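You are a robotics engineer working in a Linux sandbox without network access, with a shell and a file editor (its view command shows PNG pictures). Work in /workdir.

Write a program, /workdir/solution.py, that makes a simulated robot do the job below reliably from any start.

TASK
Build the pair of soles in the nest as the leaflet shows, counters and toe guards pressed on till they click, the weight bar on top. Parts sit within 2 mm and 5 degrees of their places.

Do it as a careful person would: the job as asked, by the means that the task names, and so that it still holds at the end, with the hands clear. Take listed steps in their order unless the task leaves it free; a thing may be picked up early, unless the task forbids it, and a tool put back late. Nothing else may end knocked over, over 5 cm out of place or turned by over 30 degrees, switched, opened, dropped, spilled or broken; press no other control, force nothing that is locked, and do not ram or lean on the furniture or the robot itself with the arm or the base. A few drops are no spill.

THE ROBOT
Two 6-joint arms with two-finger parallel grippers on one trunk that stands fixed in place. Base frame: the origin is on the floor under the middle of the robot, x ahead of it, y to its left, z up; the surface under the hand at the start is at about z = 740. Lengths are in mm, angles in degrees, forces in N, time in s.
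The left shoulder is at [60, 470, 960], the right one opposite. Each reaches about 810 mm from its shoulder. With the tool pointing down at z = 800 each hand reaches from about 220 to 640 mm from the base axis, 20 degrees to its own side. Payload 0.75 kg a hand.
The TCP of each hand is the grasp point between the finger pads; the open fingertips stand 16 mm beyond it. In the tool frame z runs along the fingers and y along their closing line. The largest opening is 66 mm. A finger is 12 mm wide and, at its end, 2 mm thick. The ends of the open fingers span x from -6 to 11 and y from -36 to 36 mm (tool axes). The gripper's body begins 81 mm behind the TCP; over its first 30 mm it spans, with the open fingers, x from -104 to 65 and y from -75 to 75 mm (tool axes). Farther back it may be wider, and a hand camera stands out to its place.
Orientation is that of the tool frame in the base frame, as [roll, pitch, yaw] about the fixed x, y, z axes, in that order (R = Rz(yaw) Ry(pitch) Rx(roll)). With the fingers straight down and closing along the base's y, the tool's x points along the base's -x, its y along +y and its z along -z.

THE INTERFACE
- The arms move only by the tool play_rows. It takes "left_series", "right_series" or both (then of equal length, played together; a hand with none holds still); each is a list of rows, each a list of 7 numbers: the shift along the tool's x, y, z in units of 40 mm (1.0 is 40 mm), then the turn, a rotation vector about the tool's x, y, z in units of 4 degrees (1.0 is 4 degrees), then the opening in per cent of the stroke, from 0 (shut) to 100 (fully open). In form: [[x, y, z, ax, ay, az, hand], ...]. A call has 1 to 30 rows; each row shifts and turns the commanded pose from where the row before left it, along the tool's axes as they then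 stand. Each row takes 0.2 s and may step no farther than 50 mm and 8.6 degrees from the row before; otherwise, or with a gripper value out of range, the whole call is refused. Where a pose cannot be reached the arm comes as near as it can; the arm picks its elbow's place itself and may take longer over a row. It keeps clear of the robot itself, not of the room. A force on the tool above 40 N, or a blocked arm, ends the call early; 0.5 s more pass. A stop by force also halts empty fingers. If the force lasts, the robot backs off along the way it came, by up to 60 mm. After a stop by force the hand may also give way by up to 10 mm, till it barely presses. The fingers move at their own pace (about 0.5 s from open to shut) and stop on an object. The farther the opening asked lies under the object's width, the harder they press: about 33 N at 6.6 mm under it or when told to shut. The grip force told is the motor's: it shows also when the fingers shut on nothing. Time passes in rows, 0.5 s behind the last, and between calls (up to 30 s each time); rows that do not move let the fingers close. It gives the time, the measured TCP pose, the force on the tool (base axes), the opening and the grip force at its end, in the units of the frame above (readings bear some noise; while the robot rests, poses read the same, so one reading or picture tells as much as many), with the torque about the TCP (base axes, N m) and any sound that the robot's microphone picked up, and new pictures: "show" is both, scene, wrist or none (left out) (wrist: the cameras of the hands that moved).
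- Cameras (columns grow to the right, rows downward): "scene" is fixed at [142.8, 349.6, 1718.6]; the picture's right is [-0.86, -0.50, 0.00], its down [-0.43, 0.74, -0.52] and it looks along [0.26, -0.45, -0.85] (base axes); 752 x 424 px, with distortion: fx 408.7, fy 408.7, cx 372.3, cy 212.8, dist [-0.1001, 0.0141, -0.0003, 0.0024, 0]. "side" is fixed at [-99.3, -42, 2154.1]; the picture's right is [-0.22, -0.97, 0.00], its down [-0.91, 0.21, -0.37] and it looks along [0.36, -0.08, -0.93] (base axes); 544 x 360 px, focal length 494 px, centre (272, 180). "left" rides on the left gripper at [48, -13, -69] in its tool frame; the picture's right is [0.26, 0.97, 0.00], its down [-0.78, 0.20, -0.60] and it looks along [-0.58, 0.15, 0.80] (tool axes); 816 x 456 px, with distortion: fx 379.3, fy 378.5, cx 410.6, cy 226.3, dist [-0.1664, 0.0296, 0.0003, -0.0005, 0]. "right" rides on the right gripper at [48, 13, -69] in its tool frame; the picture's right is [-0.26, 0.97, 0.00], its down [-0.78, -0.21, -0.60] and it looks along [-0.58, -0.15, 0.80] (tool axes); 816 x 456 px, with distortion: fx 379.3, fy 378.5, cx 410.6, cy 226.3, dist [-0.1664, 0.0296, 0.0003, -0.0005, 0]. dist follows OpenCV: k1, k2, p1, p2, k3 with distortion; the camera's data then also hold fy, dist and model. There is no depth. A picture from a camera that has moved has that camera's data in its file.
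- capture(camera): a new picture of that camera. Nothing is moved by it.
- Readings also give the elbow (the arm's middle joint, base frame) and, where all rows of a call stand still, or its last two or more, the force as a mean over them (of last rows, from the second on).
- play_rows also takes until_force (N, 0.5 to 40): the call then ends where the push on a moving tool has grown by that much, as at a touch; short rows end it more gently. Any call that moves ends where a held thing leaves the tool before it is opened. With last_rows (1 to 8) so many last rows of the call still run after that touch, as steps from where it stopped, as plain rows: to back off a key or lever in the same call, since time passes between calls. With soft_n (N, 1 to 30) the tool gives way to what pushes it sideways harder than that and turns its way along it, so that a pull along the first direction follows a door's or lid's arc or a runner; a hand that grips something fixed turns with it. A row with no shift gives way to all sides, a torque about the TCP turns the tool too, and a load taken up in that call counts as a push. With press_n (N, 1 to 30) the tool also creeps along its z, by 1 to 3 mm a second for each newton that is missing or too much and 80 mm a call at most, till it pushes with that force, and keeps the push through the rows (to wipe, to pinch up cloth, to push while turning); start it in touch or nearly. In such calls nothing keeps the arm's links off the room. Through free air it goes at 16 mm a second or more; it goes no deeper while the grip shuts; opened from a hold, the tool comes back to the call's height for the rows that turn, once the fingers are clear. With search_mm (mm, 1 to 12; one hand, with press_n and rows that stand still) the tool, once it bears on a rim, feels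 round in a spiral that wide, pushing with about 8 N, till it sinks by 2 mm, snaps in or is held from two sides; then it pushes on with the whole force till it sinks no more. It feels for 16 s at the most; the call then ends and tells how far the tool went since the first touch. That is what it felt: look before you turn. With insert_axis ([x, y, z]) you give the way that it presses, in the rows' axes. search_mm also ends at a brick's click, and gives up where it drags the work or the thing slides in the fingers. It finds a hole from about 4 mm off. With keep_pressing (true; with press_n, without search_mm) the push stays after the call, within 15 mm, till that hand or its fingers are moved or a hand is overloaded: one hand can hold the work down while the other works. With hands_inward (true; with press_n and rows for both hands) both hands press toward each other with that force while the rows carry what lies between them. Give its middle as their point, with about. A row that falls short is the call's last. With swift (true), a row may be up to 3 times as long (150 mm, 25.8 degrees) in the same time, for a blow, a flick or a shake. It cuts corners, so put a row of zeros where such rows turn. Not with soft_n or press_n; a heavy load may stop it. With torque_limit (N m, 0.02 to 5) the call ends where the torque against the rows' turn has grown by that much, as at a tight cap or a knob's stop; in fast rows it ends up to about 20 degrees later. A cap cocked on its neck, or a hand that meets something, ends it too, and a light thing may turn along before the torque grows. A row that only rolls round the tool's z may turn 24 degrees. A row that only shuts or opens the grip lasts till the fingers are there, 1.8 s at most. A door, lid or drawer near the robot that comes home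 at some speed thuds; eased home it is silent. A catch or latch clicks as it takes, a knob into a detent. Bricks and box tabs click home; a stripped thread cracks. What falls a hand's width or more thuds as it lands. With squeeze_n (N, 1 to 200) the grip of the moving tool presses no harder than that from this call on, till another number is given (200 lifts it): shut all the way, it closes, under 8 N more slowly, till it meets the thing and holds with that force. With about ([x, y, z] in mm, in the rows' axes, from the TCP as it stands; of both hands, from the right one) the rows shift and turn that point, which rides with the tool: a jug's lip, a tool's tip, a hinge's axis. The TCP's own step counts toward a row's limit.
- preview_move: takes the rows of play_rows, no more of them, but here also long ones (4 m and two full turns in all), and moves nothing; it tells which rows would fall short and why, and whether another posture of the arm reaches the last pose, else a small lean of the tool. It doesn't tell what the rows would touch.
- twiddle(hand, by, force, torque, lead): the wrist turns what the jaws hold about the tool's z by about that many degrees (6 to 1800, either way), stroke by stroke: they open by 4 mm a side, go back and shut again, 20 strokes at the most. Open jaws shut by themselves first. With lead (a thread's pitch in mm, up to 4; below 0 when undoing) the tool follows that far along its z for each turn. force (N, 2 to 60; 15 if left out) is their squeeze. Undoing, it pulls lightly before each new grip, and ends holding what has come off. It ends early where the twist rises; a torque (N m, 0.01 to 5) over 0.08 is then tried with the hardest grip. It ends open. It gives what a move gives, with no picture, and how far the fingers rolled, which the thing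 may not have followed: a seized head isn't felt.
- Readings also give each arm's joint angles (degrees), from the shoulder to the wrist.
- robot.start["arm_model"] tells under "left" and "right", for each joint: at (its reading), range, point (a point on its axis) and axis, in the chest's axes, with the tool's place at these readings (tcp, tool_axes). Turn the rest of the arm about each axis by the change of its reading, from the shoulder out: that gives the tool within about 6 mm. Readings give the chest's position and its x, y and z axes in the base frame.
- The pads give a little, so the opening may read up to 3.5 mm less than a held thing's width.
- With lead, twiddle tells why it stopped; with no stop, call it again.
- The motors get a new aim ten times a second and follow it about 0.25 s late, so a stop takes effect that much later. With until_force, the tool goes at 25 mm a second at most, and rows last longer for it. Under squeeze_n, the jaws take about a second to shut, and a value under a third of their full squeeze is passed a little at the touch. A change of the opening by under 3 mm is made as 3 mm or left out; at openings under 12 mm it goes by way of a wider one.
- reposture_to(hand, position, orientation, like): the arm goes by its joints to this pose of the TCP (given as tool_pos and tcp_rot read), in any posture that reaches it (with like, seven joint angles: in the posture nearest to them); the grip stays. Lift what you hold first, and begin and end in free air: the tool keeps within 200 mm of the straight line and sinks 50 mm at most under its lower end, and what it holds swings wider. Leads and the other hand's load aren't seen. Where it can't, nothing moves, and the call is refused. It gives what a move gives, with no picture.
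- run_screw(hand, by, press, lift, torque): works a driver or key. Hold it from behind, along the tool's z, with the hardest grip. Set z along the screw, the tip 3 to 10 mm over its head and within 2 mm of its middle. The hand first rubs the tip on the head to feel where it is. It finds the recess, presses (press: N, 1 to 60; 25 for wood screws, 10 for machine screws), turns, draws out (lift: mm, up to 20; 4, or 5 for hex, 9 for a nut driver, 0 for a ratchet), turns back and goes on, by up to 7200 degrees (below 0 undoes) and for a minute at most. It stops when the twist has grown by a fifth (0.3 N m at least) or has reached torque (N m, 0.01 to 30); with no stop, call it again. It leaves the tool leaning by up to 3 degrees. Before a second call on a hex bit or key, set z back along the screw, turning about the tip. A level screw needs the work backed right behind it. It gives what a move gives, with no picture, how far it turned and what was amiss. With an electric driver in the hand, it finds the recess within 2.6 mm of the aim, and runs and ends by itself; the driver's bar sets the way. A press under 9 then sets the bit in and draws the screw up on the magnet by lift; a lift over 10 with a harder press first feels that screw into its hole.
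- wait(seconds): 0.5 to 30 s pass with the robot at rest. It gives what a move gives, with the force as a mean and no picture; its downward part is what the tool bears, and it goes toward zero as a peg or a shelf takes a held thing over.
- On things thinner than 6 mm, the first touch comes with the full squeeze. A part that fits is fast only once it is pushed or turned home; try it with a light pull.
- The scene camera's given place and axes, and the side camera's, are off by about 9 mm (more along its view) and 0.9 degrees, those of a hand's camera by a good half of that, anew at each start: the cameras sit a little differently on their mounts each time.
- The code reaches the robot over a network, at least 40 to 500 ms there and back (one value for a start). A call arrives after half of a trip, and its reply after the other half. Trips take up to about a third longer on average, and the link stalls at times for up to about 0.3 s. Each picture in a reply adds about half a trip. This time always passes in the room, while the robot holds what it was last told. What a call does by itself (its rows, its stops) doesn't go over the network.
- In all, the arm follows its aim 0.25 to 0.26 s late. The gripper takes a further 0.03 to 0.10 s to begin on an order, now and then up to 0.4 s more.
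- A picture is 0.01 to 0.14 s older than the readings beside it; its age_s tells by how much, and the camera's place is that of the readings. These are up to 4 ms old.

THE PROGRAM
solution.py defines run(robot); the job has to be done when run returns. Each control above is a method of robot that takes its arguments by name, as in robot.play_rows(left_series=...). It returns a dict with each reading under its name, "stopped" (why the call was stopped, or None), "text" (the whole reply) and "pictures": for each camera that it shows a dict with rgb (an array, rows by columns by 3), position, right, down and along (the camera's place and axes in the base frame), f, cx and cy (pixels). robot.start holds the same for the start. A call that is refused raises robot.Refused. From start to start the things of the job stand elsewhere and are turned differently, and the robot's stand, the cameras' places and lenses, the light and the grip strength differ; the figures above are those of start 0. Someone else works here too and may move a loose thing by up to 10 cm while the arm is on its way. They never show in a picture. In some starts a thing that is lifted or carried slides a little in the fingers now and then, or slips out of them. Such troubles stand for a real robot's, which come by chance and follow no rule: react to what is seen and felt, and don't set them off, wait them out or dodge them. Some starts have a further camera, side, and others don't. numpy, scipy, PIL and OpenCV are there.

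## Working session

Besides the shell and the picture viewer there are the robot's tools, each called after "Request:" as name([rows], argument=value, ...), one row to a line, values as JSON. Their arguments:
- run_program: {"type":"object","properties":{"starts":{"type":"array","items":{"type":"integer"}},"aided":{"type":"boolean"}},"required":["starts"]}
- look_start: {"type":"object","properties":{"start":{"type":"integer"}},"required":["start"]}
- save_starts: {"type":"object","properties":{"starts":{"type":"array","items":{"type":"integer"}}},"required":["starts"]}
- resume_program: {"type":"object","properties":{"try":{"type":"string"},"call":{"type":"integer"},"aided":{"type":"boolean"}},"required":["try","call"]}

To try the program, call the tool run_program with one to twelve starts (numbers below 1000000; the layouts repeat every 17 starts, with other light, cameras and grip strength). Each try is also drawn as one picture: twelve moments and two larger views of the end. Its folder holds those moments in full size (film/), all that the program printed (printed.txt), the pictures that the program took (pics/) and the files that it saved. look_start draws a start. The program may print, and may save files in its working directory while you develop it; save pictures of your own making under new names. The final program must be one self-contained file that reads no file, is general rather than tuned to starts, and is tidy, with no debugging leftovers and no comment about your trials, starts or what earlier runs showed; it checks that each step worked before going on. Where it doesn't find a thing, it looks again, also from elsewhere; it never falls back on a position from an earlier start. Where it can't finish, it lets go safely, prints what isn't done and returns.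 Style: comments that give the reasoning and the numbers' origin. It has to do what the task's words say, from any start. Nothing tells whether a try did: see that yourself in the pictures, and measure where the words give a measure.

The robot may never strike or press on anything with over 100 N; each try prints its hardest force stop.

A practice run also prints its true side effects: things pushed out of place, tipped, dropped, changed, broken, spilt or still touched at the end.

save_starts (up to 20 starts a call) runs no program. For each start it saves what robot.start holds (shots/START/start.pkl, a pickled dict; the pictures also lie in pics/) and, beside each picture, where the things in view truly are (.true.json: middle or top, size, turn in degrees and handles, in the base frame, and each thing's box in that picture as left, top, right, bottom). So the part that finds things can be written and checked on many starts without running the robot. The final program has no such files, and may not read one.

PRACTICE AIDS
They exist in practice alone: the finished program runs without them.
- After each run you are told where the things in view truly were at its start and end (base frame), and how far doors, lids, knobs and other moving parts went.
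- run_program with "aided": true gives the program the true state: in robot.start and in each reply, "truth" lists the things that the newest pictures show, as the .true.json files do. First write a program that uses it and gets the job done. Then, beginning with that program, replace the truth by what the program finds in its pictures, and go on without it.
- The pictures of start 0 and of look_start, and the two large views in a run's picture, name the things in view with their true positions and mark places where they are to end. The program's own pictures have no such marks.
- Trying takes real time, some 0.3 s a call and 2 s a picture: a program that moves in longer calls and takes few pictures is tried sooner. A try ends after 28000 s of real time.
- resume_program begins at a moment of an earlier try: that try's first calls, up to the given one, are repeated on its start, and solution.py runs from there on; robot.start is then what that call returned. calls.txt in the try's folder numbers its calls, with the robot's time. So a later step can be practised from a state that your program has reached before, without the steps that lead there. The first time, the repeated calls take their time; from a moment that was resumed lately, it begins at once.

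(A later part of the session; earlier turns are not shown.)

```bash
cd /workdir && cat src/i_bench.py src/j_grasp.py
```

```text
# ---------------------------------------------------------------- looking and moving about

# The parts in the leaflet's order, each with the foot that it goes on.
ORDER = [(kind, foot) for kind in ('outsole', 'midsole', 'shank', 'heel cushion', 'side pad',
                                   'ball pad', 'toe guard', 'heel counter', 'insole')
         for foot in SIDES] + [('weight bar', None)]
# Places (x, y, heading, pitch) from which the left camera covers its half of the table.
SURVEY = ((260, 340, -20, -15), (260, 180, -20, -15), (260, 60, -20, -15), (290, -20, -20, 0),
          (400, 40, -25, 5), (400, 100, 0, -15), (470, 220, -40, -15), (470, 340, -15, -15),
          (470, 380, 40, -15), (470, 460, 40, -15), (470, 500, 0, -15), (300, 500, 0, -15))
SURVEY_HEIGHT = 940.0
TRAVEL = POCKET_FLOOR + PIN_HEIGHT + 22  # what is carried stays this high, over the nest's pins
ON_TABLE = spread((20, 20, 0.15), (0.05, 0.05, 20))
ANYHOW = spread((20, 20, 8), (10, 10, 20))


class Bench:
    """The two arms and what is known of the table."""

    def __init__(self, robot):
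        self.arms = {side: Arm(robot, side) for side in SIDES}
        self.map = Map({side: arm.calibration for side, arm in self.arms.items()})
        self.nest, self.leaflet = Thing('nest'), None
        self.parts = [Thing(f'{foot} {kind}' if f'{foot} {kind}' in SHAPES else kind)
                      for kind, foot in ORDER]
        self.built = {}  # (kind, foot): the part that sits there
        self.bare = np.zeros(CELLS.shape[:2], bool)  # where the table itself was seen
        self.working = None  # the arm that is not parked

    def others(self, *things):
        return [other for other in self.map.things if other not in things and not other.holder]

    def missing(self):
        return [part for part in self.parts if part not in self.map.things]

    # ---- moving

    def clear_of_leaflet(self, arm, hand, margin=12):
        points = [BODY, finger_points(arm.opening)[::7]]
        points += [apply(thing.value, thing.shape.outline) for thing in self.map.things
                   if thing.holder is arm]
        return not (self.leaflet and self.leaflet.touches(apply(hand, np.vstack(points)), margin))

    def route(self, arm, goal):
        """Corners of a way up, across and to above the goal, round the leaflet if need be."""
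        start = arm.calibration.hand(arm.aim)
        if norm(goal[:2, 3] - start[:2, 3]) < 8 and norm(to_twist(inverse(start) @ goal)[3:]) < 0.2:
            return [goal]
        load = np.vstack([TIP, *(apply(thing.value, thing.shape.outline)
                                 for thing in self.map.things if thing.holder is arm)])

        def aloft(hand, inward=0, higher=0):
            rise = max(0, TRAVEL - apply(hand, load)[:, 2].min()) + higher
            return shift(*-inward * about_z(arm.bearing(hand))[:2, 0], rise) @ hand

        def ways_across():
            for inward in (0, 50, 100, 150, 200):
                yield [aloft(start, inward), aloft(goal, inward)]
            # A hand that leans far can't keep its lean on every way; then the joints go straight.
            for higher, inward in itertools.product((20, 60, 120), (0, 80)):
                ends = [arm.solve(aloft(hand, inward, higher), 0.0) for hand in (start, goal)]
                if all(end is not None for end in ends):
                    steps = np.linspace(*ends, int(abs(ends[1] - ends[0]).max() / (5 * DEG)) + 2)
                    hands = [arm.calibration.hand(joints) for joints in steps]
                    if min(apply(hand, np.vstack([load, BODY]))[:, 2].min() for hand in hands) > TRAVEL:
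                        yield hands

        for across in ways_across():
            corners = [start, aloft(start), *across, aloft(goal), goal]
            legs = [(a, b) for a, b in zip(corners, corners[1:]) if not np.allclose(a, b)]
            # The way's own ends are given, so they may lie nearer to a limit than the rest.
            poses = [pose for a, b in legs for pose in arm.between(a, b, 25)
                     if min(norm((pose - end)[:2, 3]) for end in (start, goal)) > 1]
            joints = [arm.solve(pose, 1.5 * DEG) for pose in poses]
            if (all(q is not None for q in joints)
                    and all(abs(p - q).max() < 25 * DEG for p, q in zip(joints, joints[1:]))
                    and all(self.clear_of_leaflet(arm, pose, 8) for pose in poses)):
                return [b for _, b in legs]
        raise Setback('no free way there')

    def park(self, arm):
        arm.move(*self.route(arm, hand_pose((330, 520 * SIDES[arm.side], 1000))), grip=STROKE)
        self.working = None

    def go(self, arm, goal, **options):
        """Brings an arm down on a pose, with the other one out of the way."""
        if self.working not in (None, arm):
            self.park(self.working)
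        self.working = arm
        arm.land(*self.route(arm, raised(goal, 20))[:-1], goal, **options)

    def viewpoints(self, arm, point, distance):
        """Hand poses, handiest first, that show the point just over the fingertips."""
        target = arm.mount[:3, 3] * [1, 0, 1] + distance * about_y(-20 * DEG)[:, 2]
        bearing = arm.bearing(shift(*point))
        views = []
        for turn, pitch in itertools.product(range(-135, 136, 15), (-15, 0, 12, 24)):
            hand = hand_pose(point, bearing + turn * DEG, pitch * DEG) @ shift(*-target)
            joints = arm.solve(raised(hand, 20))
            if (joints is not None and arm.solve(hand) is not None and hand[2, 3] > TRAVEL
                    and self.clear_of_leaflet(arm, hand, 20)):
                views.append((norm(joints - arm.joints) + abs(pitch) / 25, len(views), hand))
        return [hand for *_, hand in sorted(views)]

    def views(self, point, distance, count, arms=None, apart=40 * DEG):
        """Up to count (arm, pose) pairs that show a point from different sides."""
        arms = arms or sorted(self.arms.values(), key=lambda arm: norm(
            arm.linkage.shoulder[:2] - point[:2]) - 80 * (arm is self.working))
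        chosen = []
        for arm in arms:
            for hand in self.viewpoints(arm, point, distance):
                if len(chosen) < count and all(
                        abs(wrap(heading_of(hand) - heading_of(h))) > apart for _, h in chosen):
                    chosen.append((arm, hand))
        return chosen

    def pictures_from(self, views):
        pictures = []
        for arm, hand in views:
            self.go(arm, hand, grip=STROKE, show=True)
            pictures.append(Picture(arm, *arm.snapshot()))
        return pictures

    def survey_views(self, arm, turn=0):
        y = SIDES[arm.side]
        hands = [hand_pose((x, out * y, SURVEY_HEIGHT), (heading + turn) * y * DEG, pitch * DEG)
                 for x, out, heading, pitch in SURVEY]
        return [(arm, hand) for hand in hands if arm.solve(raised(hand, 20), 4 * DEG) is not None
                and self.clear_of_leaflet(arm, hand)]

    # ---- finding

    def lay(self, thing, pose):
        """Enters a thing: flat on the table or the nest, unless it may lie on something else."""
        under = at_cells(heights(self.others(thing)), footprint(thing, pose))
        if thing is self.nest:
            self.map.put(thing, flat(*pose[:2, 3], POCKET_FLOOR, yaw_of(pose)), ON_TABLE)
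        elif np.mean(abs(under - PLATE) < 1) > 0.6 and under.max() < PLATE + 1 and abs(pose[2, 3] - PLATE) < 5:
            self.map.put(thing, flat(*pose[:2, 3], PLATE, yaw_of(pose)), ON_TABLE)
        elif (thing.kind in ('shank', 'insole') or under.max() > TABLE + 1  # these two have rests
              or abs(pose[2, 3] - TABLE) > 9 or tilt_of(pose) > 12 * DEG):
            self.map.put(thing, pose, ANYHOW)
        else:
            self.map.put(thing, flat(*pose[:2, 3], TABLE, yaw_of(pose)), ON_TABLE)

    def find(self, things, pictures, above=0.0):
        """Searches the pictures for those things that are not on the map, and enters them."""
        for picture in pictures if self.leaflet else ():
            self.leaflet.blot_out(picture, self.map.camera(picture))
        for look in ('plate', 'tan', 'white', 'teal', 'steel', 'black', 'blue', 'orange', 'red',
                     'yellow'):  # things that may hide others come first
            missing = [t for t in things if t.shape.look == look and t not in self.map.things]
            views = list(zip(pictures, self.map.cameras(pictures)))
            groups = [(name, group) for name, thing in {t.name: t for t in missing}.items()
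                      for group in sightings(views, thing, above, self.others())]
            for name, group in sorted(groups, key=lambda pair: -sum(s.worth for s in pair[1])):
                thing = next((t for t in missing if t.name == name), None)
                if thing and sum(s.worth for s in group) > 0.45 and self.is_new(thing, group[0]):
                    self.enter(thing, group)
                    missing.remove(thing)
            if groups:
                for _ in range(5):
                    self.map.step(pictures)

    def is_new(self, thing, sighting):
        """Whether a sighting is not the leaflet, the side of another thing, or a like one found before."""
        picture, edges = next(iter(sighting.edges.items()))
        camera = self.map.camera(picture)
        if self.leaflet and self.leaflet.touches(
                np.linspace(sighting.pose[:3, 3], camera[:3, 3], 60), 5):
            return False
        underside = footprint(thing, sighting.pose)
        if thing.kind == 'shank' and np.mean(
                at_cells(heights(self.others()), underside) > underside[:, 2] + 4) > 0.15:
            return False
        labels = picture.draw(camera, [
            (other, other.pose) for other in self.map.things if other.shape.look == thing.shape.look])
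        taken = cv2.dilate(labels * (labels != FINGER), np.ones((9, 9)))
        return np.mean(at_pixels(taken, edges.pixels) > 0) < 0.45

    def enter(self, thing, group):
        self.lay(thing, group[0].pose)
        for sighting in group:
            # A part that looks the same when turned may have been fitted the other way round.
            turn = yaw_of(sighting.pose) - yaw_of(thing.pose)
            for picture, edges in sighting.edges.items():
                edges.points = edges.points @ about_z(turn - wrap(turn, period_of(thing.kind))).T
                picture.found[thing] = edges

    def note_bare_table(self, picture):
        camera = self.map.camera(picture)
        points = apply(inverse(camera), lift(CELLS.reshape(-1, 2), TABLE))
        pixels = project(points)
        grey = picture.image[..., 1] / picture.table_grey()
        plain = (norm(chroma_of(picture.image)) < 0.09) & (grey > 0.6) & (picture.fingers == 0)
        self.bare |= (in_view(pixels) & at_pixels(plain, pixels)
                      & (norm(points) < 2 * (camera[2, 3] - TABLE))).reshape(self.bare.shape)

    def survey(self):
        """Calibrates the cameras and arms, and finds the nest, the leaflet and the parts."""
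        for arm in self.arms.values():
            self.park(arm)
        pictures = []
        for turn in (0, 25, -25):
            for arm in self.arms.values():
                shots = []
                for _, hand in self.survey_views(arm, turn):
                    self.go(arm, hand, grip=STROKE, show=True)
                    shots.append(arm.snapshot())
                images = [rgb for rgb, _, _ in shots]
                arm.balance = white_balance(images)
                arm.mount = find_mount(arm.side, arm.opening, images)
                pictures += [Picture(arm, *shot) for shot in shots]
            self.find([self.nest], pictures)
            if self.nest in self.map.things:
                break
        else:
            raise Setback('the nest is nowhere to be seen')
        self.leaflet = Leaflet(pictures, self.map.cameras(pictures), self.nest.pose)
        # More views of the nest, from several sides, tell the joints' errors apart.
        for arm in sorted(self.arms.values(), key=lambda arm: arm is not self.working):
            for view in self.views(self.nest.pose[:3, 3], 270, 3, [arm]):
                pictures += self.pictures_from([view])
                for reach in (36, 24, 16, 10, 6):
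                    self.map.match(pictures[-1], reach)
                    self.map.step(pictures)
        self.map.fit(pictures, (5, 3))
        self.find(self.parts, pictures)
        self.map.fit(pictures, (6, 3))
        self.leaflet = Leaflet(pictures, self.map.cameras(pictures), self.nest.pose)
        self.map.commit()
        for picture in pictures:
            self.note_bare_table(picture)

    def absorb(self, pictures, reach=12, wanted=()):
        """Refines the map with new pictures, and searches them for the wanted things.

        A thing that a picture doesn't bear out may have been nudged; if that doesn't explain it,
        it is left out of that picture.
        """
        for thing in self.map.things:
            self.map.loosen(thing, spread((0.05, 0.05, 0.01), (0, 0, 0.03)))
        doubted = set()
        while True:
            self.map.fit(pictures, (reach, reach * 2 // 3, 5, 3))
            amiss = [(picture, thing) for picture in pictures for thing in self.map.things
                     if thing not in picture.ignored and 0 <= self.borne_out([picture], thing) < 0.35]
            if not amiss:
                break
            self.map.revert(pictures)
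            for picture, thing in amiss:
                if thing in doubted or thing is self.nest:
                    picture.ignored.add(thing)
            for thing in {thing for _, thing in amiss} - doubted - {self.nest}:
                self.map.loosen(thing, spread((1.5, 1.5, 0), (0, 0, 1)))
                doubted.add(thing)
        for above in (0, 22):  # on the table, or as high as the soles in the nest
            if any(thing not in self.map.things for thing in wanted):
                self.find(wanted, pictures, above)
                self.map.fit(pictures, (5, 3))
        self.map.commit()
        for picture in pictures:
            self.note_bare_table(picture)

    def borne_out(self, pictures, thing):
        """The share of a thing's edges that the pictures confirm; -1 if too little of it shows."""
        hits, expected = self.map.support(pictures, thing)
        if expected < 12:
            return -1
        return 0 if all(thing in picture.ignored for picture in pictures) else hits / expected

    def hunt(self, thing, near=None):
        """Looks for a thing where it was last, on the large things, and all over the table."""
        self.map.forget(thing)
        places = [] if near is None else [(near, 200, 3), (near, 320, 4)]
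        places += [(base.pose[:3, 3], 230, 2) for base in self.others()
                   if base.shape.radius > 90 and thing.kind == 'shank']
        rounds = [lambda at=at, rest=rest: self.views(np.r_[at[:2], TABLE + 10], *rest)
                  for at, *rest in places]
        rounds += [lambda arm=arm, turn=turn: self.survey_views(arm, turn)
                   for turn in (20, -20) for arm in self.arms.values()]
        for views in rounds:
            pictures = self.pictures_from(views())
            if pictures:
                self.absorb(pictures, wanted=self.missing())
            note('  hunt', thing.name, len(pictures), thing in self.map.things and thing.pose[:3, 3], picture=pictures[0] if pictures else None)
            if thing in self.map.things:
                return

# ---------------------------------------------------------------- choosing a grasp

WAIST = (-20.0, -3.4)  # where a right sole is narrowest and its sides are parallel
# Per kind: the fingertips' height over its underside, and how far it sinks below its seat's rim.
# A wall is taken high enough for the inner finger to stay clear of the midsole.
HOLD = {'outsole': (4.0, POCKET_DEPTH), 'midsole': (5.0, 6.0), 'shank': (0.5, 4.0),
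        'heel cushion': (2.0, 8.0), 'side pad': (2.0, 8.0), 'ball pad': (2.0, 8.0),
        'toe guard': (12.0, 8.0), 'heel counter': (18.0, 8.0), 'insole': (0.7, 26.0),
        'weight bar': (3.0, PIN_HEIGHT - 22)}
PITCHES = (0, 10, -10, 20, -20, 28, -28, 35, -35, 42, -42, 47, 52, 57)  # till the body meets the table
LEEWAY = 11.0  # the fingers open by this much more than the width of what they take
BAR_WEIGHT, BAR_LEVERAGE = 5.0, 485.0  # farther out than this, the shoulder barely lifts the bar
FACE = np.mgrid[-3.5:8.5:13j, 0:0:1j, -8:16:49j].reshape(3, -1).T  # a finger's inner face


class Grasp:
    """A hand's pose in a thing's frame, the width between the fingers, and a cost."""

    def __init__(self, tips, heading, pitch, top, width, cost, leeway=LEEWAY, rough=False):
        # A leaning finger has one corner lower. The middle of what it touches goes to the point,
        # since a curved wall turns in the pinch until it stands square there.
        face = apply(hand_pose((0, 0, 0), heading, pitch), FACE)
        lowest = face[:, 2].min()
        middle = face[face[:, 2] <= lowest + top - tips[2]].mean(0)
        self.hand = hand_pose(tips - np.r_[middle[:2], lowest], heading, pitch)
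        self.tips, self.width, self.opening = tips[2], width, min(width + leeway, STROKE)
        self.rough = rough  # the thing may turn in the fingers, so this only serves to fetch it
        self.cost = cost + (pitch / (20 * DEG)) ** 2 + 0.5 * (pitch < 0)


def grasps(thing):
    """All ways to take a thing, with the closing line level."""
    kind, z, top = thing.kind, HOLD[thing.kind][0], thing.shape.height
    a, b = thing.shape.outline[:, :2].max(0)
    if kind in WALLS:  # pinched, best at the middle, where it is pressed on most evenly
        along = np.linspace(0.1, 0.9, 13)
        inner, outer = (wall_point(kind, thing.foot, along, across, lambda h: h) for across in (0, 1))
        lines = [((*(p + q)[:2] / 2, np.clip(p[2] - 10, HOLD['toe guard'][0] - 1, z)),
                  np.arctan2(*(q - p)[1::-1]) + np.pi / 2, p[2], 3.4, 70 * (t - 0.5) ** 2)
                 for p, q, t in zip(inner, outer, along)]
        lines += [((x, y, top - 7), heading, top, width, cost + 3, LEEWAY, True)  # at the edge of reach
                  for (x, y, _), heading, top, width, cost in lines if top > 26]
    elif thing.foot:
        width = {'outsole': 51.0, 'midsole': 41.8, 'insole': 40.3}[kind]
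        x, y = WAIST[0], -SIDES[thing.foot] * WAIST[1]
        lines = [((x, y, z), 0, top, width, 0)]
        # Next to the robot's base the hand has no room to open wide, but can pinch one side.
        for thick, tips in {'outsole': [(3.9, 5.5)], 'midsole': [(13.2, 11)]}.get(kind, ()):
            lines += [((x, y + side * (width - thick) / 2, tips), 0, top, thick, 12, LEEWAY, True)
                      for side in (-1, 1)]
    elif kind == 'weight bar':
        lines = [((0, 0, z), np.pi / 2, top, 2 * a, 0)]
    elif period_of(kind) < 1:
        lines = [((0, 0, z), heading * DEG, top, 2 * a, 0) for heading in range(0, 180, 20)]
    else:  # across, or else end to end
        lines = [((0, 0, z), 0, top, 2 * b, 0), ((0, 0, z), np.pi / 2, top, 2 * a, 4)]
    if kind in ('shank', 'ball pad'):
        lines += [((0, 0, z), turn * DEG, top, 2 * b, 12 + abs(turn) / 5, LEEWAY + abs(turn) / 3, True)
                  for turn in (-35, -18, 18, 35)]
    if kind == 'shank':  # it may lie in a tight place
        lines += [((x, 0, z), 0, top, 2 * b, 2 + abs(x) / 8 + (LEEWAY - leeway) / 2, leeway)
                  for x in (-18, -9, 0, 9, 18) for leeway in (LEEWAY, 6)]
    if thing.pose[2, 3] > TABLE + 3 and kind not in WALLS:  # it may be half sunk into something
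        lines += [((x, y, z + rise), heading, top, width, cost + 2 * rise, *rest)
                  for (x, y, _), heading, _, width, cost, *rest in lines
                  for rise in (1.5, 3, 4.5) if z + rise <= top - 1.5]
    return [Grasp(tips, heading + flip, pitch * DEG, *rest)
            for tips, heading, *rest in lines for flip in (0, np.pi) for pitch in PITCHES]


def touches(thing):
    """All ways to set the shut fingertips on a thing's top, near its highest end."""
    rim = thing.shape.outline * (0.94 if thing.foot else 0.6) + [0, 0, thing.shape.height]
    point = rim[apply(thing.pose, rim)[:, 2].argmax()]
    return [Grasp(point, heading * DEG, pitch * DEG, point[2] + 0.1, 0, 0, 0)
            for heading in range(0, 360, 30) for pitch in PITCHES]


def turns_of(kind):
    """The turns that leave a thing as it was."""
    step = max(period_of(kind), 30 * DEG)
    return [flat(0, 0, 0, yaw) for yaw in np.arange(0, 2 * np.pi - 0.01, step)]


class Planner:
    """Weighs grasps for one thing against the arms' reach and whatever stands around."""

    def __init__(self, bench, thing, ways=grasps):
        self.bench, self.thing, self.grasps = bench, thing, ways(thing)
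        self.heights = heights(bench.others(thing))
        self.near, self.far = grown(self.heights, 2), grown(self.heights, 8)
        known = grown(heights(bench.others()), 4) > TABLE
        self.unknown = grown((~bench.bare & ~known).astype('u1'), 3)

    def strain(self, arm, hand):
        """The cost of a pose to an arm: infinite out of reach, high near a limit."""
        joints = arm.solve(hand, 2.1 * DEG)
        if joints is None or arm.solve(raised(hand, TRAVEL + 40 - hand[2, 3]), 2.1 * DEG) is None:
            return np.inf
        spare = np.minimum(joints - arm.linkage.low, arm.linkage.high - joints).min()
        return (max(0, 1 - spare / (20 * DEG)) * 4 + 5 * (arm.solve(hand, 4 * DEG) is None)
                + max(0, 1 - (joints[2] - arm.linkage.crank) / (60 * DEG)) * 5
                + max(0, arm.leverage(hand) - BAR_LEVERAGE) / 30 * (self.thing.kind == 'weight bar'))

    def crowding(self, arm, hand, opening):
        """The cost of what stands near the hand: infinite if it would be touched."""
        fingers, body = apply(hand, finger_points(opening)), apply(hand, BODY)
        level = np.maximum(fingers[:, 2], fingers[:, 2].min() + 2)
        if ((at_cells(self.heights, fingers) > level).any()
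                or (at_cells(self.far, body) > body[:, 2] - 8).any()
                or self.bench.leaflet.touches(np.vstack([body, fingers]), 6)):
            return np.inf
        low = fingers[fingers[:, 2] < TABLE + 14]
        return (5 * (at_cells(self.near, fingers) > level).any()
                + 1.5 * (at_cells(self.far, fingers) > level + 2).any()
                + 3 * at_cells(self.unknown, low).sum() / max(len(low), 1)
                + 3 * at_cells(self.unknown, body[body[:, 2] < TABLE + 30]).any()
                + 2 * self.bench.leaflet.touches(body, 25))

    def best(self, start, goals, exact=True):
        """The cheapest (cost, arm, grasp, goal) that takes the thing from start to one of goals."""
        options = []
        for arm, grasp in itertools.product(self.bench.arms.values(), self.grasps):
            first = np.inf if exact and grasp.rough else grasp.cost + self.strain(arm, start @ grasp.hand)
            # A grasp that has not led to the goal before makes way for one that is nearly as good.
            first += 2 * sum(arm is other and abs(grasp.hand - tried.hand)[:3, :3].max() < 0.2
                             for other, tried in self.thing.tried)
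            for k, goal in enumerate(goals if first < np.inf else ()):
                turn = abs(wrap(yaw_of(goal) - yaw_of(start)))
                cost = first + 2 * self.strain(arm, goal @ grasp.hand) + 0.2 * turn
                if cost < np.inf:
                    options.append((cost, arm, grasp, k))
        best = (np.inf, None, None, None)
        for cost, arm, grasp, k in sorted(options, key=lambda option: option[0]):
            if cost >= best[0]:
                break
            cost += self.crowding(arm, start @ grasp.hand, grasp.opening)
            if cost < best[0]:
                cost += self.crowding(arm, goals[k] @ grasp.hand, grasp.opening)
            if cost < best[0]:
                best = (cost, arm, grasp, k)
        return best

    def free_spots(self):
        """Poses on the bare table where the thing has room, with the fingers, in the arms' middle."""
        taken = grown(((self.heights > TABLE) | (self.unknown > 0)).astype('u1'), 12)
        spots = []
        for x, y, yaw in itertools.product(range(240, 560, 20), range(-400, 401, 20),
                                           np.arange(0, period_of(self.thing.kind), np.pi / 4)):
            pose = flat(x, y, TABLE, yaw)
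            if not at_cells(taken, footprint(self.thing, pose)).any():
                spots.append(pose)
        return spots

    def by_way_of_table(self, start, goals=()):
        """The cheapest way to a spot from which the goals are in reach: (cost, arm, grasp, spot)."""
        best = (np.inf, None, None, None)
        if self.best(start, [start], exact=False)[0] == np.inf:
            return best
        shoulders = np.array([arm.linkage.shoulder[:2] for arm in self.bench.arms.values()])
        if not goals:
            shoulders = shoulders[None, norm(shoulders - start[:2, 3]).argmin()]
        spots = sorted(self.free_spots(), key=lambda pose: max(
            norm(shoulders - pose[:2, 3]).max(), 400) + 0.2 * norm(start[:2, 3] - pose[:2, 3]))
        for tried, spot in enumerate(spots[:120]):
            if tried >= 16 and best[0] < np.inf:
                break
            cost, arm, grasp, _ = self.best(start, [spot], exact=False)
            if cost < best[0] and goals:
                cost += self.best(spot, goals)[0]
            if cost < best[0]:
                best = (cost, arm, grasp, spot)
        return best

    def slid_nearer(self):
        """The hand's pose after the shortest slide over bare table that lets it lift the held bar."""
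        arm, outline = self.thing.holder, apply(self.thing.pose, self.thing.shape.outline)
        options = [(max(arm.leverage(arm.hand), BAR_LEVERAGE), arm.hand)]
        for angle in np.arange(0, 360, 10) * DEG:
            for way in range(10, 201, 10):
                move = shift(*way * about_z(angle)[:, 0])
                hand, swept = move @ arm.hand, apply(move, outline)
                if ((at_cells(self.far, swept) > TABLE).any() or at_cells(self.unknown, swept).mean() > 0.1
                        or arm.solve(hand, 2 * DEG) is None or not self.bench.clear_of_leaflet(arm, hand, 6)):
                    break
                options.append((max(arm.leverage(hand), BAR_LEVERAGE) + way / 100, hand))
        return min(options, key=lambda option: option[0])[1]

    def spot_for_held(self):
        """A near and easy spot where the hand can set down what it holds."""
        arm, grasp, best = self.thing.holder, self.thing.grasp, (np.inf, None)
        costs = [(norm((spot - self.thing.pose)[:2, 3]) / 50 + self.strain(arm, spot @ grasp.hand), spot)
                 for spot in self.free_spots()]
        for cost, spot in sorted(costs, key=lambda pair: pair[0]):
            if cost < best[0]:
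                cost += self.crowding(arm, spot @ grasp.hand, grasp.opening)
                best = (cost, spot) if cost < best[0] else best
        if best[1] is None:
            raise Setback('there is no room to set it down')
        return best[1]
```

```bash
cd /workdir && cat src/k_job.py; cat tmp/logger.py tmp/x3.py tmp/x4.py
```

```text
# ---------------------------------------------------------------- handling one part

GUIDED = (*WALLS, 'midsole', 'insole', 'weight bar')  # led down by hand; the others drop in from the rim
HOVER = 2.5  # over a rim, so that a landing's scatter of 2 mm doesn't touch it


def feelers(thing):
    """The points of a thing that have to lie true; a round one has only its middle."""
    return thing.shape.outline if period_of(thing.kind) > 1 else np.zeros((1, 3))


def nearest_turn(seat, thing):
    """The seat, turned to the thing as far as that leaves the thing looking the same."""
    turn = yaw_of(thing.pose) - yaw_of(seat)
    return seat @ flat(0, 0, 0, turn - wrap(turn, period_of(thing.kind)))


def misfit(thing, seat):
    """How far the worst point of a thing lies off its seat: sideways, and above it."""
    outline = SHAPES[thing.name].outline
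    error = apply(thing.pose, outline) - apply(nearest_turn(seat, thing), outline)
    return np.array([norm(error[:, :2]).max(), error[:, 2].max()])


class Handler(Bench):
    """Takes parts up and sets them down."""

    def held(self):
        return next((thing for thing in self.map.things if thing.holder), None)

    def lying_on(self, base):
        """The loose parts that lie on a thing."""
        top = heights([base])
        return [part for part in self.others(base, self.nest, *self.built.values())
                if part.pose[2, 3] > base.pose[2, 3] + 1.5 - 3 * (base is self.nest)
                and (at_cells(top, footprint(part, part.pose)) > TABLE).any()]

    def check_on(self, thing, arm):
        """Makes sure, by the arm's newest picture, that a thing is still there and lies free."""
        self.map.loosen(thing, spread((1.5, 1.5, 0), (0, 0, 1)))
        picture, before = Picture(arm, *arm.snapshot()), thing.pose
        self.absorb([picture], wanted=self.missing())
        note(' view', self.map.support([picture], thing), to_twist(inverse(before) @ thing.pose) / spread(1, 1), thing.pose[:3, 3], picture=picture)
        if 0 <= self.borne_out([picture], thing) < 0.4:
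            self.hunt(thing, before[:3, 3])
            raise Setback('it is not where it was')
        if self.lying_on(thing):
            raise Setback('something lies on it')

    def take(self, thing, arm, grasp):
        clear = thing.shape.height - grasp.tips + 7
        thing.tried.append((arm, grasp))
        thing.tamped = arm.snapped = False
        self.go(arm, raised(thing.pose @ grasp.hand, clear + 45), grip=grasp.opening, show=True)
        self.check_on(thing, arm)
        arm.land(raised(thing.pose @ grasp.hand, clear), show=True)
        self.check_on(thing, arm)
        goal, leeway = thing.pose @ grasp.hand, (grasp.opening - grasp.width) / 2
        arm.true_up(goal, TIP + np.outer((-0.5, 0.5), (0, grasp.opening, 0)), clear, 0.3 * leeway)
        arm.lower(raised(goal, 0.5))
        # Nipped at its upper edge the thin shank would squirt away, so the tips go down to its bed.
        arm.dip(goal[2, 3] + (-1.2 if thing.kind == 'shank' else 0.5))
        found = inverse(arm.hand) @ thing.pose
        # 15 N hold the light parts without marring them; those that bear a load get the full squeeze.
        arm.set_grip(0, squeeze_n=200 if thing.kind in (*WALLS, 'weight bar') else 15)
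        note(' grip', arm.opening, grasp.width, arm.squeeze, (arm.hand - goal)[:3, 3], arm.push)
        if not 0.4 * grasp.width < arm.opening < grasp.width + 3:
            self.map.loosen(thing, spread((3, 3, 0), (0, 0, 5)))
            raise Setback('the fingers did not find it')
        self.enter_held(thing, arm, grasp, found)

    def raise_held(self, thing):
        """Lifts a thing that was just taken; the heavy bar slowly, and from nearer if need be."""
        arm = thing.holder
        if thing.kind != 'weight bar':
            return arm.move(raised(arm.hand, 25))
        hand = raised(Planner(self, thing).slid_nearer(), 2)
        note('  slide', (hand - arm.hand)[:3, 3], arm.leverage(arm.hand), arm.leverage(hand))
        arm.bear(BAR_WEIGHT)
        arm.play(arm.line([hand], 10) + arm.between(hand, raised(hand, TRAVEL + 10 - TABLE), 7))
        note('  lifted', thing.pose[:3, 3], (arm.sent - arm.joints) / DEG, arm.bias / DEG, arm.reply[arm.side + '_force'])

    def enter_held(self, thing, arm, grasp, found):
        """Enters a thing as held: where the open hand found it, centred and squared by the fingers."""
        off = to_twist(found @ grasp.hand) * [1, 0, 1, 0, 1, 0]
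        thing.grasp = grasp
        self.map.put(thing, from_twist(off) @ inverse(grasp.hand), spread((0.6, 0.6, 0.4), 1.5), arm)

    def enter_released(self, thing, level):
        pose = thing.pose
        self.map.put(thing, flat(*pose[:2, 3], level, yaw_of(pose)), spread((1, 1, 1.5), (2, 2, 1.5)))

    def measure_held(self, thing):
        """Measures the held thing and what is under it, and gives its pose in the hand."""
        arm = thing.holder
        # The pads give by 0.04 mm per newton; the rest of the lost width is the thing's own give.
        share = min(1.0, (arm.opening + 0.04 * arm.squeeze) / thing.grasp.width)
        thing.shape = SHAPES[thing.name].squashed(thing.grasp.hand, share)
        shot, before = arm.snapshot(), thing.value
        self.map.loosen(thing, spread((0.4, 0.3, 0.2), 0.5))
        picture = Picture(arm, *shot)
        self.absorb([picture], 14)
        if self.borne_out([picture], thing) < 0.55:  # it may have slid or turned in the fingers
            note('  doubt', self.map.support([picture], thing), picture=picture)
            hand, camera = self.map.hand(picture), self.map.camera(picture)
            steps = np.eye(6)[[0, 2, 4, 5]] * spread(3, 8)
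            best = max((Sighting([(picture, camera)], thing, hand @ shift(*TIP) @ from_twist(step)
                                 @ shift(*-TIP) @ before, spread(4, 10), self.others())
                        for step in np.vstack([0 * steps[0], steps, -steps, 2 * steps, -2 * steps])),
                       key=lambda sighting: sighting.hits)
            shape, picture = thing.shape, Picture(arm, *shot)
            self.map.put(thing, inverse(hand) @ best.pose, spread(1, 2), arm)
            thing.shape = shape
            self.absorb([picture], 8)
        note(' held', self.map.support([picture], thing), to_twist(inverse(before) @ thing.value) / spread(1, 1), arm.opening, picture.wobble / spread(1, 1), picture=picture)
        if self.borne_out([picture], thing) < 0.35:
            raise Setback('it does not show in the fingers as it should')
        return from_twist(picture.wobble) @ thing.value

    def line_up(self, thing, seat, height, tolerance, dip=0.0):
        """Brings the held thing true over its seat, until a picture bears that out."""
        for attempt in range(5):
            held = self.measure_held(thing)
            goal = nearest_turn(seat(), thing) @ inverse(held)
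            if not thing.holder.true_up(goal, apply(held, feelers(thing)), height,
                                        tolerance + 0.15 * attempt, dip):
                break
        return goal

    def lead_down(self, thing, seat):
        """Leads the held thing past its rim and down to its seat; gives whether it got there."""
        arm, rim = thing.holder, HOLD[thing.kind][1]
        if thing.kind == 'midsole':
            # Its play is least 1.5 mm below the rim, and the fingers can't follow it much deeper.
            arm.dip(self.line_up(thing, seat, rim + HOVER, 0.45, HOVER + 1.5)[2, 3] + rim - 3.5)
            self.measure_held(thing)
            note('  down', misfit(thing, seat()), arm.push, to_twist(inverse(seat()) @ thing.pose) / spread(1, 1))
            return misfit(thing, seat())[1] < rim - 1
        goal = self.line_up(thing, seat, rim + HOVER, 0.6, HOVER)
        if not arm.dip(goal[2, 3] + rim - 3):
            return False
        arm.lower(raised(goal, HOVER if thing.kind == 'insole' else 0.0), show=True)
        self.measure_held(thing)
        note('  down', misfit(thing, seat()), arm.push, to_twist(inverse(nearest_turn(seat(), thing)) @ thing.pose) / spread(1, 1))
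        if misfit(thing, seat())[1] > 0.7 * rim and not arm.snapped:
            return False
        if thing.kind == 'insole':  # the walls leave it 2 mm of play, so it is lined up once more
            goal = self.line_up(thing, seat, HOVER, 0.6, HOVER)
        arm.dip(goal[2, 3])
        if thing.kind in WALLS and not arm.snapped:
            # Pressed at its bend a wall rears up at its ends, and clicks only once they are down too.
            foot = apply(thing.pose, [*apply(thing.grasp.hand, TIP)[:2], 0])
            inward = apply(thing.pose, thing.shape.outline).mean(0) - foot
            with contextlib.suppress(Setback):  # a stop by force only ends this try
                arm.press(foot, np.cross((0, 0, 1), inward) / norm(inward))
        return arm.snapped or thing.kind not in WALLS

    def put(self, thing, seat, turn):
        """Puts the held thing into its seat; seat is a function, as the pictures keep refining it."""
        arm, rim = thing.holder, HOLD[thing.kind][1]
        if thing.kind == 'insole' and misfit(thing, seat()).max() < 5:
            # Lifted out again, it could catch on a wall, so it is only nudged into place.
            arm.dip(self.line_up(thing, seat, HOVER, 0.6, HOVER)[2, 3])
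            return self.let_go(thing, seat()[2, 3])
        self.raise_held(thing)
        for _ in range(4):
            self.go(arm, raised(seat() @ turn @ inverse(thing.value), rim + 14), show=True)
            if thing.kind not in GUIDED:
                self.line_up(thing, seat, rim + HOVER, 0.45)
                break
            if self.lead_down(thing, seat):
                break
        else:
            raise Setback('it does not go in')
        note('  let go', misfit(thing, seat()), to_twist(inverse(nearest_turn(seat(), thing)) @ thing.pose) / spread(1, 1))
        self.let_go(thing, seat()[2, 3])

    def tamp(self, thing, seat):
        """Pushes a thing that has stuck on its way in down to its seat, with the shut fingertips."""
        thing.tamped = True
        _, arm, touch, _ = Planner(self, thing, touches).best(thing.pose, [thing.pose])
        if arm is None:
            return
        goal = thing.pose @ touch.hand
        self.go(arm, raised(goal, 4), grip=0, squeeze_n=15)
        arm.true_up(goal, TIP[None], 4, 1.5, 6)
        note('  tamp', thing.name, arm.side, misfit(thing, seat), goal[:3, 3])
        arm.dip((nearest_turn(seat, thing) @ touch.hand)[2, 3])
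        self.map.loosen(thing, spread((1, 1, 3), (6, 6, 1) if thing.foot is None else 1.5))
        arm.move(raised(arm.hand, 25))

    def let_go(self, thing, level):
        arm, pose = thing.holder, thing.pose
        thing.clicked = arm.snapped and thing.kind in WALLS
        self.enter_released(thing, level)
        # A finger that grazed a fitted wall on its way up would drag the sole out of its pocket.
        arm.set_grip(thing.grasp.opening + (5 if thing.clicked else -3))
        note('  opened', (arm.hand @ inverse(thing.grasp.hand))[:3, 3] - pose[:3, 3])
        arm.bear(0)
        arm.move(raised(arm.hand, 25))

    def set_down(self, thing, spot):
        """Sets the held thing on the table."""
        arm, goal = thing.holder, spot @ thing.grasp.hand
        self.go(arm, raised(goal, 10))
        arm.lower(raised(goal, 1))
        arm.dip(goal[2, 3] + 1)
        self.let_go(thing, TABLE)
        self.map.put(thing, thing.pose, spread((3, 3, 0.15), (0.05, 0.05, 5)))

    def free_hand(self):
        """After a setback: what the hand still holds is set down, what it lost is looked for."""
        arm, thing = self.working, self.held()
        if thing and thing.kind in WALLS and arm.snapped:  # lifting it now would lift the whole sole
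            return self.let_go(thing, thing.pose[2, 3])
        if thing:
            arm.set_grip(0)
        if thing and arm.opening < 0.4 * thing.grasp.width:
            arm.bear(0)
            self.hunt(thing, thing.pose[:3, 3])
        elif thing and thing.pose[2, 3] < TABLE + 3:
            self.let_go(thing, TABLE)
        elif thing:
            self.set_down(thing, Planner(self, thing).spot_for_held())
        elif arm and arm.grip == 0:
            arm.set_grip(min(arm.opening + LEEWAY - 3, STROKE))


# ---------------------------------------------------------------- the job

class Job(Handler):
    """Fills the seats in the leaflet's order."""

    def seat(self, kind, foot):
        """Where a part belongs, going by the part that takes it."""
        if kind == 'weight bar':
            return self.nest.pose @ shift(z=OUTSOLE_FLOOR + 14 + 4)
        if kind == 'outsole':
            return self.nest.pose @ shift(y=POCKET_Y * SIDES[foot])
        if kind == 'midsole':
            return self.built['outsole', foot].pose @ shift(z=OUTSOLE_FLOOR)
        midsole = self.built['midsole', foot].pose
        if kind in RECESS:
            x, y = RECESS[kind]
            return midsole @ shift(x, -SIDES[foot] * y, 14 - SHAPES[kind].height)
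        if kind in WALLS:
            return midsole @ shift(WALLS[kind][0], 0, 10 - OUTSOLE_FLOOR)
        return midsole @ shift(z=14)

    def allow_for_play(self):
        """A touch can shift the soles within their play of about a mm."""
        for part in self.built.values():
            self.map.loosen(part, spread((0.4, 0.4, 0), (0, 0, 0.2)))

    # ---- checking

    def fills_recess(self, picture, thing, seat):
        """Whether a shank's dark fills its recess and keeps inside it, give or take 2 pixels."""
        outline = thing.shape.outline
        along = np.roll(outline, -1, 0) - np.roll(outline, 1, 0)
        outward = np.cross(along, (0, 0, 1)) / norm(along)[:, None]
        rings = [outline + offset * outward + [0, 0, thing.shape.height] for offset in (-1.6, 1.6)]
        rgb = at_pixels(picture.image, project(apply(inverse(self.map.camera(picture)) @ seat, rings)))
        inside, outside = rgb[..., 1] < 0.55 * np.median(rgb[1, :, 1])
        note('  fill', inside.mean(), outside.mean(), picture=picture)
        return inside.mean() > 0.9 and outside.mean() < 0.05

    def sits(self, thing, kind, foot):
        """Whether the map has a thing on its seat; one that lies on a rim is 3.6 mm high or more."""
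        seat = self.seat(kind, foot)
        aside, above = misfit(thing, seat)
        return norm((thing.pose - seat)[:2, 3]) < 1.6 and aside < 3.0 and above < 1.8

    def inspect(self, thing, kind, foot):
        """Looks at a placed part from two sides, as one view can't tell a high edge from a far one."""
        self.allow_for_play()
        pictures = self.pictures_from(self.views(
            self.seat(kind, foot)[:3, 3], 150 + thing.shape.radius, 2, apart=95 * DEG))
        if kind == 'shank':  # its edges can't be told from the recess's
            self.map.forget(thing)
        self.absorb(pictures)
        note('  after', self.map.support(pictures, thing), misfit(thing, self.seat(kind, foot)), to_twist(inverse(nearest_turn(self.seat(kind, foot), thing)) @ thing.pose) / spread(1, 1), thing.pose[:3, 3], picture=pictures[-1])
        seat = self.seat(kind, foot)
        if kind == 'shank' and all([self.fills_recess(picture, thing, seat) for picture in pictures]):
            self.map.put(thing, seat, spread((0.5, 0.5, 0.1), (0.1, 0.1, 1)))
            return True
        if self.borne_out(pictures, thing) < 0.5:
            self.hunt(thing, seat[:3, 3])
        return thing in self.map.things and (thing.clicked if kind in WALLS else self.sits(thing, kind, foot))

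    def spares(self, kind, foot):
        """The parts for a seat that are not built in."""
        return [part for part in self.parts if part.kind == kind and part.foot in (foot, None)
                and part not in self.built.values()]

    def filled(self, kind, foot):
        """Whether a seat is filled; a part that lies there is inspected, and counted if it sits."""
        for thing in self.spares(kind, foot):
            if (thing in self.map.things and thing.tried
                    and norm((thing.pose - self.seat(kind, foot))[:2, 3]) < 12):
                if self.inspect(thing, kind, foot):
                    self.map.settle(thing, self.seat(kind, foot)[2, 3])
                    self.built[kind, foot] = thing
                note('RESULT', kind, foot, (kind, foot) in self.built)
        return (kind, foot) in self.built

    # ---- building

    def choose(self, kind, foot):
        """The part for a seat: of two like ones, that on the nest, else that on the foot's side."""
        spares = self.spares(kind, foot)
        if not any(part in self.map.things for part in spares):
            self.hunt(spares[0])
        spares = [part for part in spares if part in self.map.things]
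        if not spares:
            raise Setback('it is nowhere to be seen')
        on_nest = self.lying_on(self.nest)
        return max(spares, key=lambda part: (part in on_nest, part.pose[1, 3] * SIDES.get(foot, 0)))

    def carry(self, thing, arm, grasp, spot):
        """Takes a thing to a spot on the table."""
        if arm is None:
            self.hunt(thing, thing.pose[:3, 3])
            raise Setback(f'no arm can take the {thing.name}')
        note(' carry', thing.name, thing.pose[:3, 3], arm.side, spot[:3, 3], yaw_of(spot) / DEG)
        self.take(thing, arm, grasp)
        self.raise_held(thing)
        self.set_down(thing, spot)

    def advance(self, kind, foot):
        """Makes the next move toward filling a seat: clears the way, hands the part on, or fits it."""
        thing = self.choose(kind, foot)
        for other in self.lying_on(self.nest) + self.lying_on(thing):
            if other is not thing:
                return self.carry(other, *Planner(self, other).by_way_of_table(other.pose)[1:])
        planner, turns = Planner(self, thing), turns_of(kind)
        height = {'insole': HOVER, 'midsole': 3.0}.get(kind, (kind not in GUIDED) * (HOLD[kind][1] + HOVER))
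        goals = [raised(self.seat(kind, foot) @ turn, height) for turn in turns]
        cost, arm, grasp, k = planner.best(thing.pose, goals)
        note(kind, foot, thing.pose[:3, 3], 'cost', cost, arm and arm.side, grasp and np.degrees(np.arcsin(grasp.hand[2, 0])))
        aside, above = misfit(thing, self.seat(kind, foot))
        stuck = kind in (*RECESS, 'midsole') and aside < 4 and above < HOLD[kind][1] + 0.5
        if stuck and (arm is None or not thing.tamped):
            return self.tamp(thing, self.seat(kind, foot))
        if cost > 10:
            roundabout, *leg = planner.by_way_of_table(thing.pose, goals)
            if roundabout + 6 <= cost:
                return self.carry(thing, *leg)
        self.take(thing, arm, grasp)
        self.allow_for_play()
        self.put(thing, lambda: self.seat(kind, foot), turns[k])

    def fill(self, kind, foot):
        """Works on one seat till it is filled; gives the last setback if that fails."""
        trouble = 'it does not sit'
        for _ in range(14):
            checkpoint(self)
            try:
                self.free_hand()
                if self.filled(kind, foot):
                    return None
                self.advance(kind, foot)
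            except Setback as setback:
                trouble = str(setback)
                note('SETBACK', setback)
        return trouble

    def build(self):
        """Fills the seats one by one; gives the trouble that stopped it, if any."""
        for shank in [part for part in self.parts if part.kind == 'shank']:
            if shank not in self.map.things:  # unseen, it might be buried under a sole
                self.hunt(shank)
        for kind, foot in ORDER:
            if (kind, foot) not in self.built and (trouble := self.fill(kind, foot)):
                return trouble
        return None

    def withdraw(self, refused):
        """Sets down what is still held, and takes the open hand well clear of the work."""
        for _ in range(4):
            try:
                self.free_hand()
                if self.working:
                    self.park(self.working)
                return
            except (Setback, refused) as setback:
                print(f'Withdrawing: {setback}')

    def undone(self):
        """The parts that are not built in, or that the last pictures show off their seats."""
        return [f'{foot or ""} {kind}'.strip() for kind, foot in ORDER
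                if (kind, foot) not in self.built or kind in ('insole', 'weight bar')
                and not self.sits(self.built[kind, foot], kind, foot)]


def run(robot):
    job = Job(robot)
    try:
        job.survey()
        trouble = job.build()
    except (Setback, robot.Refused) as setback:
        trouble = str(setback)
    job.withdraw(robot.Refused)
    if job.undone():
        print(f'Not done: {", ".join(job.undone())} ({trouble or "shifted by a later step"}).')
    else:
        print('Both soles are built, with the weight bar on top.')

import sys,pickle,time,os,traceback,glob,types,io,json
np.set_printoptions(precision=2,suppress=True,linewidth=250)
cv2.setNumThreads(1)
G={}
class Logged:
    def __init__(s,robot):
        s.r=robot;s.start=robot.start;s.Refused=robot.Refused;s.log=[];s.n=0;s.t=robot.start['time_s']
    def __getattr__(s,name):
        if name.startswith('__') or name=='r': raise AttributeError(name)
        def f(**kw):
            d=getattr(s.r,name)(**kw);s.n+=1;s.t=d.get('time_s',s.t)
            s.log.append((name,kw,{k:(v if k!='pictures' else {c:s.n for c in v}) for k,v in d.items()}))
            for l in d.get('text','').split('\n'):
                if 'sound' in l.lower() or 'heard' in l.lower(): print('   ##',l)
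            if d.get('stopped'): print('   ## stopped',d['stopped'])
            return d
        return f
def overlay(W,pic,sc=1,text='',crop=None):
    im=cv2.resize((np.sqrt(np.clip(pic.image,0,255)/255)*255).astype('u1'),None,fx=sc,fy=sc,interpolation=cv2.INTER_CUBIC);cam=W.camera(pic);scene=[(t,cam@W.seen(pic,t)) for t in W.things];lab=pic.draw(cam,scene)
    big=cv2.resize(lab//2,None,fx=sc,fy=sc,interpolation=cv2.INTER_NEAREST)
    for k,t in enumerate(W.things):
        e=pic.edges(cam,scene,lab,k,3);seen=W.seen(pic,t)
        for u,m in zip(project(apply(seen,e.points)),e.misses(seen)): cv2.circle(im,tuple(np.rint((u+.5)*sc-.5).astype(int)),1,(0,255,0) if abs(m)<1 else (255,0,0),-1)
        if len(e.points)<.5*e.expected or not e.expected:
            cs,_=cv2.findContours((big==k+1).astype('u1'),cv2.RETR_LIST,cv2.CHAIN_APPROX_NONE);cv2.drawContours(im,cs,-1,(255,0,255),1)
    cv2.putText(im,text,(5,20),0,.6,(255,255,0),2)
    return im
def note(*a,picture=None):
    R=G['R'];print('%4d %5.0f'%(R.n,R.t),*[round(float(x),2) if isinstance(x,(float,np.floating)) else x for x in a])
    if picture is not None:
        os.makedirs('o',exist_ok=True);cv2.imwrite('o/%04d.jpg'%R.n,overlay(G['job'].map,picture,1,'%d %s'%(R.n,a[0]))[...,::-1],[1,93])
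class _P(pickle.Pickler):
    def persistent_id(s,o):
        if isinstance(o,Logged): return ('robot',)
        if isinstance(o,type) and globals().get(o.__name__) is o: return ('class',o.__name__)
        if isinstance(o,Shape): return next((('shape',k) for k,v in SHAPES.items() if v is o),None)
        if isinstance(o,dict) and 'rgb' in o: return ('none',)
class _U(pickle.Unpickler):
    def persistent_load(s,p):
        return {'robot':lambda:G.get('R'),'class':lambda:globals()[p[1]],'shape':lambda:SHAPES[p[1]],'none':lambda:None}[p[0]]()
def checkpoint(job):
    R=G['R'];os.makedirs('ck',exist_ok=True)
    with open('ck/%04d_%.1f.pkl'%(R.n,R.t),'wb') as f: _P(f).dump(job)
def upgrade(job):
    for a in job.arms.values(): a.__dict__.setdefault('barred',[]);a.__dict__.setdefault('wind',np.zeros(6))
    for t in job.parts+[job.nest]: t.__dict__.setdefault('tried',[]);t.__dict__.setdefault('clicked',False);t.__dict__.setdefault('tamped',False)
    for a in job.arms.values(): a.force=np.array(a.reply.get(a.side+'_force',[0,0,0]))
    return job
def restore(R):
    if R.start['time_s']==0: return None
    st=os.getcwd().split('_start')[1].split('_')[0]
    fs=sorted(glob.glob('/workdir/runs/*_start%s*/ck/*_%.1f.pkl'%(st,R.start['time_s'])))
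    print('restoring',fs,os.getcwd())
    R.n=int(os.path.basename(fs[-1]).split('_')[0]);job=_U(open(fs[-1],'rb')).load()
    for a in job.arms.values(): a.reply=dict(a.reply,pictures={})
    upgrade(job)
    return job
def run(robot):
    R=G['R']=Logged(robot);sys.stdout=open('out.txt','w',buffering=1);t0=time.process_time()
    try: main(R)
    except Exception: traceback.print_exc(file=sys.stdout);sys.stdout=sys.__stdout__;print(traceback.format_exc()[-600:])
    finally:
        print('cpu',time.process_time()-t0,'sim',R.t)
        pickle.dump(({k:v for k,v in robot.start.items() if k!='pictures'},R.log),open('log.pkl','wb'));sys.stdout=sys.__stdout__
def main(robot):
    job=G['job']=restore(robot)
    if job is None:
        job=G['job']=Job(robot);job.survey()
        for t in job.parts: note(t.name,t.pose[:3,3] if t in job.map.things else 'MISSING')
    try: trouble=job.build()
    except (Setback,robot.Refused) as e: trouble=str(e)
    job.withdraw(robot.Refused);note('END',trouble,job.undone());print('END',trouble,job.undone(),'sim %.0f'%robot.t,file=sys.__stdout__)
def main(robot):
    job=G['job']=restore(robot);st=int(os.getcwd().split('_start')[1].split('_')[0])
    todo=[s for s in ORDER if s not in job.built][:{20:2}.get(st,1)]
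    for s in todo: print(s,job.fill(*s),file=sys.__stdout__)
```

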